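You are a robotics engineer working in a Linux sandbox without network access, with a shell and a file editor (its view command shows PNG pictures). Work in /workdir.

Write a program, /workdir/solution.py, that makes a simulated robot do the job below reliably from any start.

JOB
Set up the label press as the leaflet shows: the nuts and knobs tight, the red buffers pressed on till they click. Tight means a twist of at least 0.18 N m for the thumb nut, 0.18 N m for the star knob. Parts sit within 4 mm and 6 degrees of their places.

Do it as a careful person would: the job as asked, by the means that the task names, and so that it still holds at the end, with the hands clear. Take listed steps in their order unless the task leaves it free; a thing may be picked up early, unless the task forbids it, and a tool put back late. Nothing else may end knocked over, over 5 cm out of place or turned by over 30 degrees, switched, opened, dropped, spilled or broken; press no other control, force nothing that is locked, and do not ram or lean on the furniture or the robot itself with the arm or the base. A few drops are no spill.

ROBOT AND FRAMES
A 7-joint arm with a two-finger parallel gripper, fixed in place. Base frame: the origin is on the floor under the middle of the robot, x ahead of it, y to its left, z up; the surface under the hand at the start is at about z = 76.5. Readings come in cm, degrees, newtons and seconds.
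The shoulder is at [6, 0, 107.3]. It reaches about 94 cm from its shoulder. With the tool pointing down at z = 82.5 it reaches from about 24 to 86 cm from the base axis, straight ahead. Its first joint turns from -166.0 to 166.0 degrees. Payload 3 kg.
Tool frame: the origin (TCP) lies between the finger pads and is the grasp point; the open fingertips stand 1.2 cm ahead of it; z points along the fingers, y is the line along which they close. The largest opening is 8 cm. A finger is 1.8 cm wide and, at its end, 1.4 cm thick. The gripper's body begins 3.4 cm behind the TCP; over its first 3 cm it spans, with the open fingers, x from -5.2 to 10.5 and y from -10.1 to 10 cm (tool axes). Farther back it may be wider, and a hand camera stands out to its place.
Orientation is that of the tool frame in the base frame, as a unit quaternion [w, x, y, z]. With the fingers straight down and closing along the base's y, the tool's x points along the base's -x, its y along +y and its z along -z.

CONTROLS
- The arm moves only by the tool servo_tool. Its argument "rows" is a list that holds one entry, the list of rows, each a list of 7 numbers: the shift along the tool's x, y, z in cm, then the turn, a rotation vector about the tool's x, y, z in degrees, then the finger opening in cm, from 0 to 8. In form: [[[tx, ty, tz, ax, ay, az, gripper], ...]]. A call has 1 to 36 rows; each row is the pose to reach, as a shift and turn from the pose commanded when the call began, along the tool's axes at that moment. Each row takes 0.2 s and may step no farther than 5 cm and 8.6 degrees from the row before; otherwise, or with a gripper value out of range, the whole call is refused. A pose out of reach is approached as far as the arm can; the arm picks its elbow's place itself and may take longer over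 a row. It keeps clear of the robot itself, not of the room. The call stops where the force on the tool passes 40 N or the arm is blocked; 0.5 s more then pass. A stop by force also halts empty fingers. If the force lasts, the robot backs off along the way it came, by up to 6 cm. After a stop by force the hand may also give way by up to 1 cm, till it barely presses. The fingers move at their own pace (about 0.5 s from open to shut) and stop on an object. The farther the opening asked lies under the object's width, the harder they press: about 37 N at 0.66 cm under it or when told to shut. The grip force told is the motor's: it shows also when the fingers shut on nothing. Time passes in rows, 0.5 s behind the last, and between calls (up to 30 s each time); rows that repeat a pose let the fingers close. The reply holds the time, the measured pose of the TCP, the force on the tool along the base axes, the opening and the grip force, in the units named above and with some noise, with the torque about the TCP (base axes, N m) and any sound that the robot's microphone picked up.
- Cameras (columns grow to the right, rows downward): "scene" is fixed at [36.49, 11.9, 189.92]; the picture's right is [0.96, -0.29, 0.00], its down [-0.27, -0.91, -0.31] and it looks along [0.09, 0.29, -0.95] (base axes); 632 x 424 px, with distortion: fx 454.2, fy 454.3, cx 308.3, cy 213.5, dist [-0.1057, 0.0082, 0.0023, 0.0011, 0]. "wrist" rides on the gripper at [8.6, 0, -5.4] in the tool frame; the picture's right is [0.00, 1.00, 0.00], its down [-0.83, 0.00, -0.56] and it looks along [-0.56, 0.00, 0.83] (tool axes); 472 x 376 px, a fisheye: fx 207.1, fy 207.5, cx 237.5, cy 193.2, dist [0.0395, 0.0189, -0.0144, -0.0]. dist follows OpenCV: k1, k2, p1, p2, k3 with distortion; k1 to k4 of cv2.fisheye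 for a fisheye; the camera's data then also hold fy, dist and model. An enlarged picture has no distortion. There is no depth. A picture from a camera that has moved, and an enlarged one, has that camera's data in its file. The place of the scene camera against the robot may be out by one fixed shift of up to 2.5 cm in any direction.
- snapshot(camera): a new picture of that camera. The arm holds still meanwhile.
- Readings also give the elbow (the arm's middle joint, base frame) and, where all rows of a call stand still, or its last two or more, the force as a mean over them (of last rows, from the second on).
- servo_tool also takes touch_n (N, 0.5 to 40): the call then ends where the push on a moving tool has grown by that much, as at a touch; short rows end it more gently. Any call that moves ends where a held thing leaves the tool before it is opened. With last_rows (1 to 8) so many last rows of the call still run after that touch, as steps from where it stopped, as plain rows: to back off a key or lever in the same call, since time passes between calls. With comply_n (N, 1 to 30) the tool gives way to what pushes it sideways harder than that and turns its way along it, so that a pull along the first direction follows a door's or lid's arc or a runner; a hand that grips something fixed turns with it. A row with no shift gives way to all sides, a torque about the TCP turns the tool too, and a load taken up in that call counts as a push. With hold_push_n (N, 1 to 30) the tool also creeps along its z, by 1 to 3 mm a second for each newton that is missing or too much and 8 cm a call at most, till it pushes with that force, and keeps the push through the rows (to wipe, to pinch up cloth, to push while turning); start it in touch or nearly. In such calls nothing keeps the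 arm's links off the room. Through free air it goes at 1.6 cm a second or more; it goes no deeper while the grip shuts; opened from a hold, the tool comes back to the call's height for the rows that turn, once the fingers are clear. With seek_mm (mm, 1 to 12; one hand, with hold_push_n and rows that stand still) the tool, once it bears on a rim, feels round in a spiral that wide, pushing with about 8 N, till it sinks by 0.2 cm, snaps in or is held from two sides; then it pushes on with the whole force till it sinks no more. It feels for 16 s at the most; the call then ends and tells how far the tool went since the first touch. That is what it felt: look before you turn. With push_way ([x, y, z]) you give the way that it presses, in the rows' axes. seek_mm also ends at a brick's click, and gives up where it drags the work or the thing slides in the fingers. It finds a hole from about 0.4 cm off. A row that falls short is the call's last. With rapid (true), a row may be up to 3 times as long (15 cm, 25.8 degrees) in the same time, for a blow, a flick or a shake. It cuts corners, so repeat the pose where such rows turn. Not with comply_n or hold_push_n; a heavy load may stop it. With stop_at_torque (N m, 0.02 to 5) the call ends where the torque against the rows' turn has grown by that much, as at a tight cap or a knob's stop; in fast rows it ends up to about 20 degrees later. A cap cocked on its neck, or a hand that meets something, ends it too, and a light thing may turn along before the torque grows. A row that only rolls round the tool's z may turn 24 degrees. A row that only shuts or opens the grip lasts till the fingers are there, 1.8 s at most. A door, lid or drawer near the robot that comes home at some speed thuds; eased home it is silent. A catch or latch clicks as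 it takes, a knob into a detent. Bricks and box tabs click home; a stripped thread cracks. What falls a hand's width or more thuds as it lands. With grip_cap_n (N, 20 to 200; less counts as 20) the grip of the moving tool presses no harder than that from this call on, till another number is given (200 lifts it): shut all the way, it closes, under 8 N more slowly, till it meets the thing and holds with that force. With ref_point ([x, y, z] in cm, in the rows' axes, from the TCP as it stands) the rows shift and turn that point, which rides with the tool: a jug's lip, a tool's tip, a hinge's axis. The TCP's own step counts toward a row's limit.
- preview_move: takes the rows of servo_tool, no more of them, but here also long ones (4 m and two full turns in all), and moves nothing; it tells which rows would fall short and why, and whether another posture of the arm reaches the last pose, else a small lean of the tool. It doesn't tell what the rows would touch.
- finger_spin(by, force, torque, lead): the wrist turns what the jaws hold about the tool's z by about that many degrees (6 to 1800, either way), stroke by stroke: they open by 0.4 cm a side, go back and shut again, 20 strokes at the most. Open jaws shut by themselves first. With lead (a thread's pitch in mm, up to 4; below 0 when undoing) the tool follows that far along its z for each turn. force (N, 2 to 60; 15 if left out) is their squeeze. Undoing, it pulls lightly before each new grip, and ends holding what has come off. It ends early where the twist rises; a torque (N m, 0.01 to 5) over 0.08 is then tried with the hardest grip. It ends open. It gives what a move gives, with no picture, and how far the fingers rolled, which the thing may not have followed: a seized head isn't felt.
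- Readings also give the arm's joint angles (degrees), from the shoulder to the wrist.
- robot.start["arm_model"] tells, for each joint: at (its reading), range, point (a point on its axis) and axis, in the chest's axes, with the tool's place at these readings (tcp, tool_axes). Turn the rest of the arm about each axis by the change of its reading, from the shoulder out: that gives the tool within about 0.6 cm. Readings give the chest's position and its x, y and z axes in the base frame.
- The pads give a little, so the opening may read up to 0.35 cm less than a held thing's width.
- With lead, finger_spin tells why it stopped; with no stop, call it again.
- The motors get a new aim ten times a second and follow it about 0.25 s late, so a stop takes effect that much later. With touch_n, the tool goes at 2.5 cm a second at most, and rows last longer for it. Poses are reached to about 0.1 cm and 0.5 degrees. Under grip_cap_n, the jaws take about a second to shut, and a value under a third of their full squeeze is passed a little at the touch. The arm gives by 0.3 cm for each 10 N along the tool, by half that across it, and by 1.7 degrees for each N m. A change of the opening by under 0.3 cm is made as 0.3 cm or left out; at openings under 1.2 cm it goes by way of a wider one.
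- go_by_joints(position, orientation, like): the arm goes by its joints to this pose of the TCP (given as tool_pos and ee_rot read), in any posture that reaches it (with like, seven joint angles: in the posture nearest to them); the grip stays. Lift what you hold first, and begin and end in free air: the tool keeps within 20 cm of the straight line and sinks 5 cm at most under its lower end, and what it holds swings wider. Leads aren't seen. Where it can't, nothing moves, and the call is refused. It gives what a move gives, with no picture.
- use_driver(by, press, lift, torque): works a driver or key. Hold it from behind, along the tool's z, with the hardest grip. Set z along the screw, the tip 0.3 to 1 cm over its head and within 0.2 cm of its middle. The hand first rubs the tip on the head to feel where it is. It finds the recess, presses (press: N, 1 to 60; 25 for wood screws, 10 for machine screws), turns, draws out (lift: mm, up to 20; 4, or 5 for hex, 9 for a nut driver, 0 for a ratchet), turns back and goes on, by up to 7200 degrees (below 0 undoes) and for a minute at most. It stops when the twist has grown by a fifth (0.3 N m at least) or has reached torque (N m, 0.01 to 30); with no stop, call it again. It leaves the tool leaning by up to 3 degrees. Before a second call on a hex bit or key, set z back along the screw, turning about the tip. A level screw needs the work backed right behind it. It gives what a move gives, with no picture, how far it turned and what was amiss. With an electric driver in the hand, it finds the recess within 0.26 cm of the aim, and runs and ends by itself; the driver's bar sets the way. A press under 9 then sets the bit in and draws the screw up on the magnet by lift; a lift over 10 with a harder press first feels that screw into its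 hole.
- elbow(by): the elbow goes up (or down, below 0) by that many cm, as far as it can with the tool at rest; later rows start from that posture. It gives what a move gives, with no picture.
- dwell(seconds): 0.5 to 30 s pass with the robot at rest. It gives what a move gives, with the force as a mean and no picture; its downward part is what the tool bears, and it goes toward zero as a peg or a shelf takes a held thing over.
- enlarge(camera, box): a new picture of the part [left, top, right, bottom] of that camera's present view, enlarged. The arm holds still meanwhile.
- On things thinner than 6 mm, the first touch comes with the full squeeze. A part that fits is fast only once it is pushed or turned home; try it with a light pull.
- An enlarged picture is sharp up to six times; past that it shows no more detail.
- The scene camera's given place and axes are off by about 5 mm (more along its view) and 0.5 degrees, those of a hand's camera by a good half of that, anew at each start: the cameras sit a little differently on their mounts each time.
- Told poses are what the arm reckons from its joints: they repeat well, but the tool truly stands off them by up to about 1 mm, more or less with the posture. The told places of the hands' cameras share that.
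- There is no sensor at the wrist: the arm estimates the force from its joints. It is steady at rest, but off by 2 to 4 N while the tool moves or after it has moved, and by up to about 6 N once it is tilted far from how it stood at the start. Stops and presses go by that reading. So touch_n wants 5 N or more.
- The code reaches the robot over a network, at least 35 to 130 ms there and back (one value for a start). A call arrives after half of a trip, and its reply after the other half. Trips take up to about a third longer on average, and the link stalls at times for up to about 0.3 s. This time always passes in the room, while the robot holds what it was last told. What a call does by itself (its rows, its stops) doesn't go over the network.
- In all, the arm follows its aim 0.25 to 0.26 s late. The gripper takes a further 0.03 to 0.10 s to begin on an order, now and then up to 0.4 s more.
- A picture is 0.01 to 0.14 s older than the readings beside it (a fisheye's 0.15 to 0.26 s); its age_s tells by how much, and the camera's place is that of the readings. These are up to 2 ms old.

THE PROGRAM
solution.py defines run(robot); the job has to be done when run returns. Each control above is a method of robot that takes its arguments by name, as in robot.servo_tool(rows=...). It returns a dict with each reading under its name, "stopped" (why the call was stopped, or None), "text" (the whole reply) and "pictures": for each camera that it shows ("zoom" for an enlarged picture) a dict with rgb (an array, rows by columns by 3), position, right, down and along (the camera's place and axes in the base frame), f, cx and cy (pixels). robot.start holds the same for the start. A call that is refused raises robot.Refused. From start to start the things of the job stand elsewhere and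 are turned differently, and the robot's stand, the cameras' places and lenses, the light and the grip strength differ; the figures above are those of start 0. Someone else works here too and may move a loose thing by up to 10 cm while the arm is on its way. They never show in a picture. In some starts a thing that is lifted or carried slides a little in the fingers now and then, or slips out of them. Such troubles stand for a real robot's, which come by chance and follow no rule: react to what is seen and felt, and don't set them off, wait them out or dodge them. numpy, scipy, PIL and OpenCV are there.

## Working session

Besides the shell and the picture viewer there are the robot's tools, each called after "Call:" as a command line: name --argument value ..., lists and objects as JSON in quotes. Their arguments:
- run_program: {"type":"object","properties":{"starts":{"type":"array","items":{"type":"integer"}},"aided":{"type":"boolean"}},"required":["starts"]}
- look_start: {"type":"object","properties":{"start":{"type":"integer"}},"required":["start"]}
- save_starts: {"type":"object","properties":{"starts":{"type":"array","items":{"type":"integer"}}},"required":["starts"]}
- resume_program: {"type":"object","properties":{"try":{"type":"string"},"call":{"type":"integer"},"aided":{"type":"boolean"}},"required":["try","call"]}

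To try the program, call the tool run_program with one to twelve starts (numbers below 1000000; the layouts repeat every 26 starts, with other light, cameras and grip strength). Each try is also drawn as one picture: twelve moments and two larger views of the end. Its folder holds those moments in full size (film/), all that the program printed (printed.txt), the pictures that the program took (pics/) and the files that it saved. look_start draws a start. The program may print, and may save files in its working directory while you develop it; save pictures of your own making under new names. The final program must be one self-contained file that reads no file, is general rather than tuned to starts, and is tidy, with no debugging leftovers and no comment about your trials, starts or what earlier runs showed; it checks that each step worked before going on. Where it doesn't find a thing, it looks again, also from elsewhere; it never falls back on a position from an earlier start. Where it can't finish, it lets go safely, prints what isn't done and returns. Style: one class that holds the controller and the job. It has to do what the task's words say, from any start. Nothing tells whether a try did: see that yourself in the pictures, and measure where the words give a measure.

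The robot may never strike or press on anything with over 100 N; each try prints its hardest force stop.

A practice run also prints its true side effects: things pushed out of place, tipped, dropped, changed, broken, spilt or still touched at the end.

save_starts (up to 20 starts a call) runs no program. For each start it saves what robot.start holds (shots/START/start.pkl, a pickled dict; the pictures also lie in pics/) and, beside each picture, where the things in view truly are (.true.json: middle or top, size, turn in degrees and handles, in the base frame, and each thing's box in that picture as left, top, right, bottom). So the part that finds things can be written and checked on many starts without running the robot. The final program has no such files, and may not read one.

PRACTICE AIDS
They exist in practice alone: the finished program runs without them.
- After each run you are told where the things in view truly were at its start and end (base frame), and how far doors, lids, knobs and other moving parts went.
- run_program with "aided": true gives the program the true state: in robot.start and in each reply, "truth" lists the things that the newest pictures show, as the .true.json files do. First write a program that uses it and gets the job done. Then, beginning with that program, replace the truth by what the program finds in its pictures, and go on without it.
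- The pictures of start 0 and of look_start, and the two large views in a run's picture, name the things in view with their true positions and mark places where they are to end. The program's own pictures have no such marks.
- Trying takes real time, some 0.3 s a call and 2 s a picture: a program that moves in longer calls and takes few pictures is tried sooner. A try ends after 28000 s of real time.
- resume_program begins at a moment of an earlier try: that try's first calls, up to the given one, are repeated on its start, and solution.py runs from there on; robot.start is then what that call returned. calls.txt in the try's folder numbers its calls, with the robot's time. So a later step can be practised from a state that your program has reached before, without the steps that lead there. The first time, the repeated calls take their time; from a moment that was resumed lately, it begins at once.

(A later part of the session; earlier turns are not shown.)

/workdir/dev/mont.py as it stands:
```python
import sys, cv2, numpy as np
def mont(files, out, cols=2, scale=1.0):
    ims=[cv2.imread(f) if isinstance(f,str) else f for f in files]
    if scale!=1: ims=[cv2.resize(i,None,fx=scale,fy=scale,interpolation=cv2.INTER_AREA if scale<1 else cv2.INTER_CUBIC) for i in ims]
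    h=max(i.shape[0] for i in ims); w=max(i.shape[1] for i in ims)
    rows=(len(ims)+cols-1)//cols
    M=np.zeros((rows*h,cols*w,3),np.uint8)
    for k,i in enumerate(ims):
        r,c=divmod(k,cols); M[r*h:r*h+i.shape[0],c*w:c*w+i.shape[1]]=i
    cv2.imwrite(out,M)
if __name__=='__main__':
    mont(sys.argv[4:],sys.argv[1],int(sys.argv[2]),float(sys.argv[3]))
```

```bash
cd /workdir; cat dev/hooks.py dev/build.py dev/util.py dev/x5.py
```

```text
# ======== development hooks
import pickle, base64, traceback, time as _time, sys as _s
_fit = fit
_LOG = dict(n=0, last=None)
def _draw(view, items, screens=()):
    im = np.ascontiguousarray(view.rgb[:, :, ::-1])
    for item, T in items:
        e = find_edges(view, item, T, 0.01, [*view.hand, *screens])
        if len(e.index):
            for p in project(view, apply(T, e.points)):
                cv2.circle(im, (int(p[0] * 16), int(p[1] * 16)), 12, (255, 0, 255), -1, cv2.LINE_AA, 4)
    return im
def _slim(v):
    return {k: x for k, x in vars(v).items() if k != "light"}
def fit(views, item, T, *a, **k):
    out = _fit(views, item, T, *a, **k)
    who = _s._getframe(1).f_code.co_name
    if who not in ("judge", "study_board", "<genexpr>", "<listcomp>") and views:
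        name = next((n for n, p in PARTS.items() if p.shape is item), "x")
        tag = "f%03d_%s_%s" % (_LOG["n"], who, name)
        cv2.imwrite(tag + ".jpg", _draw(views[-1], [(item, out.T)], k.get("screens", a[3] if len(a) > 3 else ())))
        pickle.dump(dict(views=[_slim(v) for v in views], name=name, T=T, a=a, k=k, out=out, tool=_LOG["job"].tool, truth=_LOG.get("truth")), open(tag + ".pkl", "wb"))
    return out
class _Counter:
    def __init__(s, robot): s._r = robot
    def __getattr__(s, n):
        x = getattr(s._r, n)
        if n in ("start", "Refused"): return x
        def call(**k):
            _LOG["n"] += 1
            r = x(**k)
            open("log.txt", "a").write("%d %s %s -> %s\n" % (_LOG["n"], n, {a: (len(b[0]) if a == "rows" else b) for a, b in k.items()}, " | ".join(l for l in r.get("text", "").split("\n") if not l.startswith(("chest", "elbow")))[:900]))
            if r.get("truth"): _LOG["truth"] = r["truth"]
            return r
        return call
def _pack(job):
    d = {k: v for k, v in vars(job).items() if k not in ("robot", "reply", "things", "board", "held", "tool")}
    def one(t): return {**{k: v for k, v in vars(t).items() if k not in ("cover",)}, "part": t.part.name}
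    d["things"] = [one(t) for t in job.things]
    d["held"] = one(job.held) if job.held else None
    d["ground"] = None if job.ground is None else cv2.convexHull(cv2.findNonZero(job.ground.astype(np.uint8)))[:, 0]
    d["n"] = _LOG["n"]
    return d
def _unpack(job, d):
    kinds = {**PARTS, "board": BOARD, "stand": STAND, "leaflet": LEAFLET}
    d = dict(d); _LOG["n"] = d.pop("n")
    def one(t): return Record(**{**t, "part": kinds[t["part"]]})
    vars(job).update(d)
    job.things = [one(t) for t in d["things"]]
    job.held = one(d["held"]) if d["held"] else None
    job.ground = None if d["ground"] is None else paint(MAP_SIZE, [d["ground"].astype(float)]) > 0
    job.board = job.things[0]
class DevPress(LabelPress):
    def save(self, tag):
        pickle.dump(_pack(self), open("state_%03d_%s.pkl" % (_LOG["n"], tag), "wb"))
    def install(self, name, *a):
        print("STEP", self.done, name, "t", self.reply["time"], "call", _LOG["n"], "cpu %.0f" % _time.process_time())
        self.save("step%d" % self.done)
        return super().install(name, *a)
    def tighten(self, *a):
        print("TIGHTEN", self.done, "t", self.reply["time"], "call", _LOG["n"])
        self.save("tighten%d" % self.done)
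        return super().tighten(*a)
    def sits_at(self, thing, *a):
        out = super().sits_at(thing, *a)
        v = _LOG["view"]
        cv2.imwrite("f%03d_sits_%s.jpg" % (_LOG["n"], thing.part.name), _draw(v, [(thing.part.shape, thing.T)]))
        return out
    def close_up(self, *a):
        _LOG["view"] = super().close_up(*a)
        return _LOG["view"]
    def recover(self):
        self.save("recover")
        return super().recover()
    def enlarge(self, *a):
        _LOG["view"] = super().enlarge(*a)
        return _LOG["view"]
    def scan(self, point, *a, **k):
        before = _pack(self); t = _time.process_time(); _LOG["view"] = None
        out = super().scan(point, *a, **k)
        v = _LOG["view"]
        if v is None: print("   no view for scan"); return out
        cv2.imwrite("f%03d_scan.jpg" % _LOG["n"], _draw(v, [(t.part.shape, t.T) for t in self.things if not t.fixed]))
        pickle.dump(dict(view=_slim(v), before=before, truth=_LOG.get("truth"), point=point, cpu=_time.process_time() - t), open("f%03d_scan.pkl" % _LOG["n"], "wb"))
        return out
_print = print
def print(*a, **k):
    if "file" not in k:
        _print(*a, file=open("out.txt", "a"))
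        if not str(a[0]).startswith(("Setback", "Not done", "The label")): return
    _print(*a, **k)
def run(robot):
    real = robot
    if STATE:
        d = pickle.loads(base64.b64decode(STATE))
        start = dict(robot.start); start["pictures"] = {"wrist": d.pop("wrist")}
        robot = _Counter(robot); robot.start = start
        if "ee_rot" not in start: start.update(real.dwell(seconds=0.5), pictures=start["pictures"])
        job = DevPress(robot); _LOG["job"] = job; _unpack(job, d); job.read(start)
    else:
        job = DevPress(_Counter(robot)); _LOG["job"] = job
    try:
        experiment(job) if "experiment" in globals() else job.work()
    finally:
        job.save("end")
"""build.py [final] | [state.pkl] [experiment.py]"""
import sys,pickle,base64,re,numpy as np
src=''.join(open(f'/workdir/src/{n}.py').read() for n in ('a_geo','b_models','c_vision','d_job'))
a=sys.argv[1:]
hooks=open('/workdir/dev/hooks.py').read()
if a and a[0]=='final':
    out=''.join(l for l in src.splitlines(True) if not l.rstrip().endswith('# dev'))
else:
    state=None
    if a and a[0].endswith('.pkl'):
        d=pickle.load(open(a.pop(0),'rb')); w=dict(pickle.load(open('/workdir/shots/0/start.pkl','rb'))['pictures']['wrist']); w['rgb']=np.zeros((4,4,3),np.uint8); d['wrist']=w
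        state=base64.b64encode(pickle.dumps(d)).decode(); print('resume at call',d['n'])
    out=src+hooks+f'\nSTATE = {state!r}\n'+(open(a[0]).read() if a else '')
open('/workdir/solution.py','w').write(out)
open('/workdir/dev/lib.py','w').write(src+'\nimport pickle\n_LOG={}\n'+hooks[hooks.index('def _pack'):hooks.index('class DevPress')])
compile(out,'solution','exec')
import sys,pickle,json,glob,time
sys.path.insert(0,'/workdir/dev')
from mont import mont
import cv2, numpy as np
def drawfit(view,items,scale=1,colour=(255,0,255),screens=()):
    import solution as S
    im=np.ascontiguousarray(view.rgb[:,:,::-1])
    if scale!=1: im=cv2.resize(im,None,fx=scale,fy=scale,interpolation=cv2.INTER_CUBIC)
    for item,T in items:
        e=S.find_edges(view,item,T,0.01,[*view.hand,*screens])
        if len(e.index):
            for p in S.project(view,S.apply(T,e.points)):
                cv2.circle(im,(int(round(((p[0]+.5)*scale-.5)*16)),int(round(((p[1]+.5)*scale-.5)*16))),10,colour,-1,cv2.LINE_AA,4)
    return im
def truth(s):
    import solution as S
    th={}
    for c in ('scene','wrist'):
        for t in json.load(open(f'/workdir/shots/{s%26}/pics/000_{c}.true.json'))['things']: th[(t['name'],tuple(t['centre']))]=t
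    out=[]
    for (n,c),t in th.items():
        k=n.split()[-1]
        out.append((k,S.upright(c[0],c[1],74.38,t['yaw']),t))
    return out
def hullmask(view,solids,T):
    import solution as S
    m=np.zeros(view.rgb.shape[:2],np.uint8)
    for s in solids:
        w=S.apply(T,s.corners)
        if S.apply(S.inverse(view.T),w)[:,2].min()<1: continue
        cv2.fillConvexPoly(m,cv2.convexHull((S.project(view,w)*16).astype(np.int32)),1,shift=4)
    return m
def loadview(v):
    import lib as S
    v=S.Record(**v); v.light=cv2.GaussianBlur(v.rgb.astype(np.float32)**S.GAMMA,(0,0),0.7); return v
def loadjob(path):
    import lib as S
    class R: start=pickle.load(open('/workdir/shots/0/start.pkl','rb'))
    job=S.LabelPress(R); S._unpack(job,pickle.load(open(path,'rb'))); return job
def experiment(job):
    def rows_of(poses):
        n = -(-len(poses) // 36); steps = [inverse(job.tool) @ T for T in poses[::-n][::-1]]
        return [[[*map(float, s[:3, 3]), *map(float, turn_of(s)), 8.0] for s in steps]]
    first = True
    for r, az, roll, tilt in ((55, 75, 90, 68), (65, 15, 90, 68), (62, 80, 120, 68), (48, 0, 30, 68), (55, 80, -60, 68), (56, 85, 180, 68), (80, 10, 180, 55), (65, 10, 90, 80)):
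        p = SHOULDER * (1, 1, 0) + apply(upright(0, 0, 0, az), (r, 0, 90))
        T = hand_pose(p, az + 180 + roll, tilt); L = hand_pose(p, az + 180 + roll, 0)
        poses = between(job.tool, L) + between(L, T)
        pv = job.robot.preview_move(rows=rows_of(poses))
        if first: print({k: v for k, v in pv.items() if k != "text"}); first = False
        print("CASE", r, az, roll, tilt, "reach", in_reach(T), "overbend %.0f" % overbend(T, wrist_of(T)[0]), "roll %.0f" % wrist_of(T)[1], "|", pv["text"][:420].replace("\n", " | "))
        if in_reach(T):
            try:
                job.go(poses); print("    J", job.reply["joint angles"], job.reply["elbow"])
                job.go(between(job.tool, L)); print("    back", job.reply["joint angles"])
            except RuntimeError as e: print("    failed", job.reply["joint angles"]); job.read(job.robot.go_by_joints(**job.home))
```

```bash
cd /workdir; ls runs | tail -20; d=$(ls -d runs/* | tail -1); cat $d/out.txt | cut -c1-900; cat dev/t7.py dev/t8.py; grep -h "out of reach\|fall short\|falls short" runs/017_*/log.txt | cut -c1-700 | head -12
```

```text
015_start7
016_start0
016_start12
016_start15
016_start3
016_start6
016_start9
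017_start26
017_start28
017_start29
017_start30
017_start32
017_start34
017_start36
017_start37
017_start38
017_start39
017_start40
017_start41
018_start1
{'stopped': None, 'every row is in reach': '', 'truth': [{'name': 'bearing block', 'centre': [78.0, 37.8, 76.0], 'size': [2.2, 6.2, 3.0], 'yaw': 52.0, 'tilt': 0, 'foot_top_z': [74.5, 77.5]}, {'name': 'bearing strap', 'centre': [55.4, 6.9, 75.0], 'size': [2.2, 6.2, 1.0], 'yaw': 58.0, 'tilt': 0, 'foot_top_z': [74.5, 75.5]}, {'name': 'guide peg', 'centre': [44.1, 17.9, 77.2], 'size': [1.5, 1.5, 5.4], 'yaw': -166.0, 'tilt': 0, 'foot_top_z': [74.5, 79.9]}, {'name': 'bearing block', 'centre': [47.7, 23.2, 76.0], 'size': [2.2, 6.2, 3.0], 'yaw': -155.0, 'tilt': 0, 'foot_top_z': [74.5, 77.5]}, {'name': 'bearing strap', 'centre': [71.3, 9.0, 75.0], 'size': [2.2, 6.2, 1.0], 'yaw': -73.0, 'tilt': 0, 'foot_top_z': [74.5, 75.5]}, {'name': 'guide peg', 'centre': [67.8, 23.1, 77.2], 'size': [1.5, 1.5, 5.4], 'yaw': 166.0, 'tilt': 0, 'foot_top_z': [74.5, 79.9]}, {'name': 'hinge arm', 'centre': [6.2, 62.4,
CASE 55 75 90 68 reach True overbend -29 roll 74 | every row is in reach
    J [86.2, 30.6, 7.9, 112.7, -65.3, 85.4, -33.6] [6.38, 23.19, 130.29]
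    back [52.4, 16.0, 22.4, 127.0, -9.6, 38.7, -83.5]
CASE 65 15 90 68 reach True overbend -27 roll 76 | every row is in reach
    J [53.1, 47.8, -28.7, 91.6, -45.9, 74.3, -50.6] [26.07, 20.21, 123.2]
    back [17.9, 28.9, -3.2, 104.4, 2.6, 46.5, -92.1]
CASE 62 80 120 68 reach True overbend 4 roll 85 | every row is in reach
    J [92.7, 27.7, 0.5, 117.9, -90.4, 62.4, -37.9] [4.89, 22.01, 131.39]
    back [57.0, 26.9, 24.6, 111.1, -15.7, 45.3, -109.9]
CASE 48 0 30 68 reach True overbend -62 roll 37 | every row is in reach
    J [21.4, 42.9, -14.8, 91.1, -14.4, 110.4, -22.3] [32.3, 8.0, 125.0]
    back [13.7, 5.3, -13.5, 141.2, 1.8, 33.7, -31.2]
CASE 55 80 -60 68 reach True overbend -50 roll -61 | every row is in reach
    J [38.4, 48.1, 32.9, 91.6, 24.6, 94.4, 43.1] [25.29, 21.0, 123.2]
    back [56.6, 15.9, 23.5, 127.0, -10.6, 38.8, 67.6]
CASE 56 85 180 68 reach False overbend 68 roll 180 | would fall short: row 13, 14, 15, 16, 17, 18, 19, 20, 22 (row 13: the arm would meet the robot's body; short by 0.1 cm and 99.0 degrees; no clear posture reaches the last pose from here; it does with the tool turned by [1.0, 6.0, 14.0] degrees about the base axes)
CASE 80 10 180 55 reach False overbend 20 roll 180 | every row is in reach
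CASE 65 10 90 80 reach True overbend -21 roll 75 | every row is in reach
    J [40.1, 50.9, -16.2, 86.3, -60.1, 87.7, -44.8] [30.11, 17.19, 121.11]
    back [1.6, 29.2, 9.3, 104.2, -6.6, 46.9, -85.9]
import sys,pickle,glob,itertools
sys.path.insert(0,'dev'); from util import *; import lib as S
for f in sorted(glob.glob('runs/01[67]_start*/f*find_leaflet_x.pkl')):
    d=pickle.load(open(f,'rb')); v=loadview(d['views'][0]); T=d['T']
    r=[S.fit([v],S.LEAFLET.shape,T@S.upright(x,y,0),(2,2,0,0,0,4),(0.9,0.6,0.4,0.2)) for x,y in itertools.product((0,-1.2,1.2),(0,-1))]
    b=max(r,key=lambda q:q.support)
    print(f[5:20],'old %.2f'%d['out'].support,'new %.2f'%b.support,(S.inverse(T)@b.T)[:2,3].round(1))
import sys,pickle,glob,itertools
sys.path.insert(0,'dev'); from util import *; import lib as S
for f in sorted(glob.glob('runs/017_start*/f*pick_screen.pkl'))[:14]:
    d=pickle.load(open(f,'rb')); v=loadview(d['views'][0]); T=d['out'].T
    r=[S.fit([v],S.PARTS['screen'].shape,T@S.upright(0,0,0,y),*d['a'],**d['k']).support for y in (0,180)]
    import os
    scans=[g for g in sorted(glob.glob(os.path.dirname(f)+'/f*_scan.pkl')) if g<f]
    s=pickle.load(open(scans[-1],'rb')); v=loadview(s['view'])
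    q=[S.fit([v],S.PARTS['screen'].shape,T@S.upright(0,0,0,y),(0.5,0.5,0,0,0,8),(0.4,0.25,0.15,0.1)).support for y in (0,180)]
    print(f[5:22],np.round(r,2),'scan',np.round(q,2))
361 servo_tool {'rows': 10} -> time: 861.3 | tool_pos: [8.46, 55.83, 85.7] | ee_rot: [-0.413, 0.547, 0.634, 0.359] | force: [-0.8, -0.8, -1.7] | torque: [0.07, 0.15, -0.11] | width: 1.38 | grip_force: 27.4 | joint angles: [50.1, 23.5, 32.6, 137.2, 163.6, 41.0, -6.4] | out of reach, approached as far as the arm can: row 5 (row 5: joint 5 at its end (1 is at the shoulder); short by 0.4 cm and 4.0 degrees) | joints allow a turn about the tool's z of: [120.0, -220.0]
362 servo_tool {'rows': 9} -> time: 862.6 | tool_pos: [8.43, 55.91, 85.69] | ee_rot: [-0.411, 0.549, 0.632, 0.36] | force: [-2.4, -0.1, -0.8] | torque: [-0.05, 0.09, -0.16] | width: 1.38 | grip_force: 26.7 | joint angles: [61.5, 21.2, 22.2, 137.4, 163.8, 42.3, -1.7] | out of reach, approached as far as the arm can: row 3 (row 3: joint 5 at its end (1 is at the shoulder); short by 1.6 cm and 4.0 degrees) | joints allow a turn about the tool's z of: [120.0, -220.0]
363 servo_tool {'rows': 9} -> time: 864.2 | tool_pos: [8.41, 56.33, 85.72] | ee_rot: [-0.412, 0.548, 0.631, 0.362] | force: [-3.1, 0.7, -1.4] | torque: [0.16, 0.11, -0.34] | width: 1.38 | grip_force: 26.5 | joint angles: [77.5, 20.1, 7.2, 137.1, 163.6, 43.7, 3.9] | out of reach, approached as far as the arm can: row 3 (row 3: joint 5 at its end (1 is at the shoulder); short by 2.8 cm and 3.0 degrees) | joints allow a turn about the tool's z of: [110.0, -230.0]
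364 servo_tool {'rows': 35} -> time: 869.3 | tool_pos: [7.7, 60.97, 85.59] | ee_rot: [-0.511, -0.337, 0.759, -0.224] | force: [-0.8, -0.2, -1.4] | torque: [-0.03, 0.16, 0.18] | width: 1.38 | grip_force: 27.2 | joint angles: [73.9, 82.5, 9.5, 25.1, 28.3, 130.5, 39.4] | out of reach, approached as far as the arm can: row 21 (row 21: the arm is stretched; short by 0.5 cm and 9.0 degrees) | joints allow a turn about the tool's z of: [80.0, -260.0]
366 servo_tool {'rows': 35} -> time: 871.8 | tool_pos: [7.65, 58.27, 85.62] | ee_rot: [-0.483, -0.418, 0.716, -0.281] | force: [-2.1, -0.9, -0.8] | torque: [-0.09, -0.04, 0.2] | width: 1.38 | grip_force: 26.8 | joint angles: [74.7, 82.1, 17.6, 25.8, 11.9, 135.6, 31.0] | out of reach, approached as far as the arm can: row 6 (row 6: the arm is stretched; short by 0.5 cm and 9.0 degrees) | joints allow a turn about the tool's z of: [90.0, -250.0]
368 servo_tool {'rows': 35} -> time: 873.4 | tool_pos: [7.61, 58.15, 85.53] | ee_rot: [-0.483, -0.42, 0.714, -0.283] | force: [-3.0, -0.9, 0.7] | torque: [0.16, -0.18, 0.16] | width: 1.38 | grip_force: 27.6 | joint angles: [74.9, 82.7, 18.0, 24.8, 11.2, 136.3, 30.9] | out of reach, approached as far as the arm can: row 3 (row 3: the arm is stretched; short by 0.2 cm and 7.0 degrees) | joints allow a turn about the tool's z of: [90.0, -250.0]
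370 servo_tool {'rows': 35} -> time: 874.8 | tool_pos: [7.66, 58.1, 85.55] | ee_rot: [-0.481, -0.424, 0.712, -0.285] | force: [-2.8, 0.2, 0.4] | torque: [0.13, -0.13, 0.25] | width: 1.38 | grip_force: 27.0 | joint angles: [75.1, 82.6, 17.9, 24.8, 10.9, 136.4, 30.4] | out of reach, approached as far as the arm can: row 3 (row 3: the arm is stretched; short by 0.1 cm and 7.0 degrees) | joints allow a turn about the tool's z of: [90.0, -250.0]
372 servo_tool {'rows': 35} -> time: 876.1 | tool_pos: [7.66, 58.1, 85.58] | ee_rot: [-0.48, -0.427, 0.711, -0.286] | force: [-3.2, -0.1, -0.8] | torque: [0.09, -0.06, 0.28] | width: 1.38 | grip_force: 26.8 | joint angles: [75.0, 82.1, 17.9, 25.7, 10.4, 136.0, 29.9] | out of reach, approached as far as the arm can: row 3 (row 3: the arm is stretched; short by 0.1 cm and 7.0 degrees) | joints allow a turn about the tool's z of: [90.0, -250.0]
374 servo_tool {'rows': 35} -> time: 877.5 | tool_pos: [7.55, 57.95, 85.56] | ee_rot: [-0.477, -0.433, 0.708, -0.289] | force: [-2.8, -0.4, -1.8] | torque: [0.02, -0.04, 0.29] | width: 1.38 | grip_force: 27.1 | joint angles: [75.4, 82.3, 17.9, 25.3, 9.7, 136.5, 29.1] | out of reach, approached as far as the arm can: row 3 (row 3: the arm is stretched; short by 0.2 cm and 6.0 degrees) | joints allow a turn about the tool's z of: [90.0, -250.0]
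67 servo_tool {'rows': 13} -> time: 97.9 | tool_pos: [48.4, 48.94, 102.98] | ee_rot: [-0.021, 0.978, 0.168, 0.12] | force: [0.1, 1.1, -0.3] | torque: [0.04, 0.08, 0.14] | width: 8.0 | grip_force: 0.1 | joint angles: [163.8, -58.2, -90.7, 105.2, -72.5, 76.3, -110.4] | out of reach, approached as far as the arm can: row 10 (row 10: joint 1 at its end (1 is at the shoulder); short by 2.6 cm and 0.0 degrees) | joints allow a turn about the tool's z of: [230.0, -100.0]
```

```bash
cd /workdir; grep -n "Setback" runs/01[4-7]_*/out.txt | cut -c1-160 | awk -F: '{print $1": "$3": "$4}' | uniq -c; grep -h -B1 -A0 "left the tool\|no longer\|has left\|slip" runs/01[4-7]_*/log.txt | cut -c1-420 | head -40
```

```text
      2 runs/016_start0/out.txt: Setback:  the strap slipped out of the fingers
      1 runs/016_start0/out.txt: Setback:  the arm did not get where it was sent
      8 runs/016_start0/out.txt: Setback:  no loose nut was found
      1 runs/016_start12/out.txt: Setback:  the knob is not where it was
      8 runs/016_start12/out.txt: Setback:  the arm did not get where it was sent
      9 runs/016_start15/out.txt: Setback:  the arm did not get where it was sent
      9 runs/016_start3/out.txt: Setback:  the arm did not get where it was sent
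      1 runs/016_start6/out.txt: Setback:  the block is not where it was
      9 runs/016_start6/out.txt: Setback:  the arm did not get where it was sent
     10 runs/016_start9/out.txt: Setback:  the arm did not get where it was sent
      9 runs/017_start28/out.txt: Setback:  the screen did not go on
      1 runs/017_start32/out.txt: Setback:  the block is not where it was
      1 runs/017_start36/out.txt: Setback:  the fingers met something on their way to the block
      1 runs/017_start36/out.txt: Setback:  the peg slipped out of the fingers
      3 runs/017_start36/out.txt: Setback:  the arm did not get where it was sent
      5 runs/017_start36/out.txt: Setback:  row 1 steps farther than a row can; nothing moved
      1 runs/017_start37/out.txt: Setback:  the leaflet was not found
      1 runs/017_start37/out.txt: Setback:  the arm did not get where it was sent
      1 runs/017_start38/out.txt: Setback:  the strap slipped out of the fingers
      1 runs/017_start39/out.txt: Setback:  the platen is not where it was
      1 runs/017_start39/out.txt: Setback:  the peg slipped out of the fingers
      1 runs/017_start40/out.txt: Setback:  the block is not where it was
105 servo_tool {'rows': 3} -> time: 209.1 | tool_pos: [69.68, 1.98, 75.87] | ee_rot: [0.001, -0.619, 0.785, -0.001] | force: [-0.3, 0.7, 0.1] | mean force: [-0.37, 0.58, 0.11] | torque: [-0.12, 0.18, 0.17] | width: 6.16 | grip_force: 37.3 | joint angles: [33.8, 50.6, -33.7, 102.7, 41.9, 39.8, -100.1] | joints allow a turn about the tool's z of: [230.0, -160.0]
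106 servo_tool {'rows': 4} -> time: 210.5 | tool_pos: [69.7, 1.99, 77.9] | ee_rot: [0.0, -0.619, 0.785, 0.001] | force: [-2.0, 0.9, -2.1] | torque: [-0.18, -0.1, 0.02] | width: 0.0 | grip_force: 28.3 | joint angles: [35.4, 48.7, -35.9, 103.4, 41.4, 42.0, -99.8] | joints allow a turn about the tool's z of: [230.0, -160.0] | stopped in row 4: the held thing left the tool; the commanded pose is now the measured one
--
136 servo_tool {'rows': 4} -> time: 275.9 | tool_pos: [84.92, 35.61, 78.12] | ee_rot: [0.004, 0.954, -0.008, 0.3] | force: [-2.3, 0.1, -2.2] | torque: [-0.12, -0.05, 0.04] | width: 2.09 | grip_force: 36.8 | joint angles: [25.4, 75.6, -1.1, 49.3, -32.0, 26.8, -128.4] | joints allow a turn about the tool's z of: [280.0, -80.0]
137 servo_tool {'rows': 25} -> time: 280.7 | tool_pos: [16.3, 57.17, 84.58] | ee_rot: [-0.147, 0.831, 0.467, 0.265] | force: [0.4, -1.0, -0.9] | torque: [-0.12, 0.19, 0.08] | width: 0.0 | grip_force: 26.0 | joint angles: [127.1, 38.5, -53.7, 133.0, -48.8, -17.1, -98.2] | joints allow a turn about the tool's z of: [350.0, -70.0] | stopped in row 21: the held thing left the tool; the commanded pose is now the measured 
--
347 servo_tool {'rows': 4} -> time: 829.8 | tool_pos: [51.02, 15.5, 79.79] | ee_rot: [0.0, -0.258, 0.966, 0.003] | force: [-1.4, -0.3, 0.1] | torque: [0.16, 0.08, 0.06] | width: 1.44 | grip_force: 27.3 | joint angles: [13.6, 20.1, 4.6, 141.1, -3.9, 18.8, -8.2] | joints allow a turn about the tool's z of: [170.0, -240.0]
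348 servo_tool {'rows': 16} -> time: 833.4 | tool_pos: [22.69, 45.31, 81.15] | ee_rot: [0.001, -0.609, 0.793, 0.003] | force: [-0.4, 0.6, 0.1] | torque: [0.14, 0.08, 0.09] | width: 0.0 | grip_force: 21.4 | joint angles: [43.7, 20.5, 23.0, 139.7, -20.2, 22.4, 9.2] | joints allow a turn about the tool's z of: [160.0, -250.0] | stopped in row 16: the held thing left the tool; the commanded pose is now the measured one
--
113 servo_tool {'rows': 4} -> time: 234.3 | tool_pos: [80.89, -1.16, 77.82] | ee_rot: [-0.003, 0.953, -0.302, 0.001] | force: [0.8, 1.7, 0.0] | torque: [-0.17, -0.02, -0.09] | width: 2.11 | grip_force: 38.8 | joint angles: [10.1, 59.9, -15.9, 70.9, 18.1, 51.3, -154.3] | joints allow a turn about the tool's z of: [290.0, -70.0]
114 servo_tool {'rows': 21} -> time: 236.1 | tool_pos: [76.22, 6.33, 84.31] | ee_rot: [-0.003, 0.978, -0.21, 0.002] | force: [0.1, 0.5, -0.4] | torque: [0.0, -0.09, -0.03] | width: 0.0 | grip_force: 29.6 | joint angles: [18.0, 44.5, -15.6, 88.7, 15.0, 48.5, -159.1] | joints allow a turn about the tool's z of: [300.0, -80.0] | stopped in row 6: the held thing left the tool; the commanded pose is now the measured one
--
376 servo_tool {'rows': 4} -> time: 896.1 | tool_pos: [53.65, 5.05, 79.7] | ee_rot: [0.0, -0.257, 0.966, -0.002] | force: [1.6, -0.2, -1.0] | torque: [0.2, 0.07, 0.05] | width: 1.42 | grip_force: 40.8 | joint angles: [-15.1, 21.9, 18.1, 139.8, -20.1, 20.5, -9.1] | joints allow a turn about the tool's z of: [190.0, -230.0]
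377 servo_tool {'rows': 18} -> time: 897.5 | tool_pos: [52.81, 6.24, 84.33] | ee_rot: [0.001, -0.274, 0.962, -0.002] | force: [0.8, 1.2, -0.1] | torque: [-0.06, -0.07, 0.08] | width: 0.0 | grip_force: 32.1 | joint angles: [-18.1, 13.6, 23.8, 142.6, -13.4, 25.3, -14.5] | joints allow a turn about the tool's z of: [140.0, -230.0] | stopped in row 4: the held thing left the tool; the commanded pose is now the measured o
```

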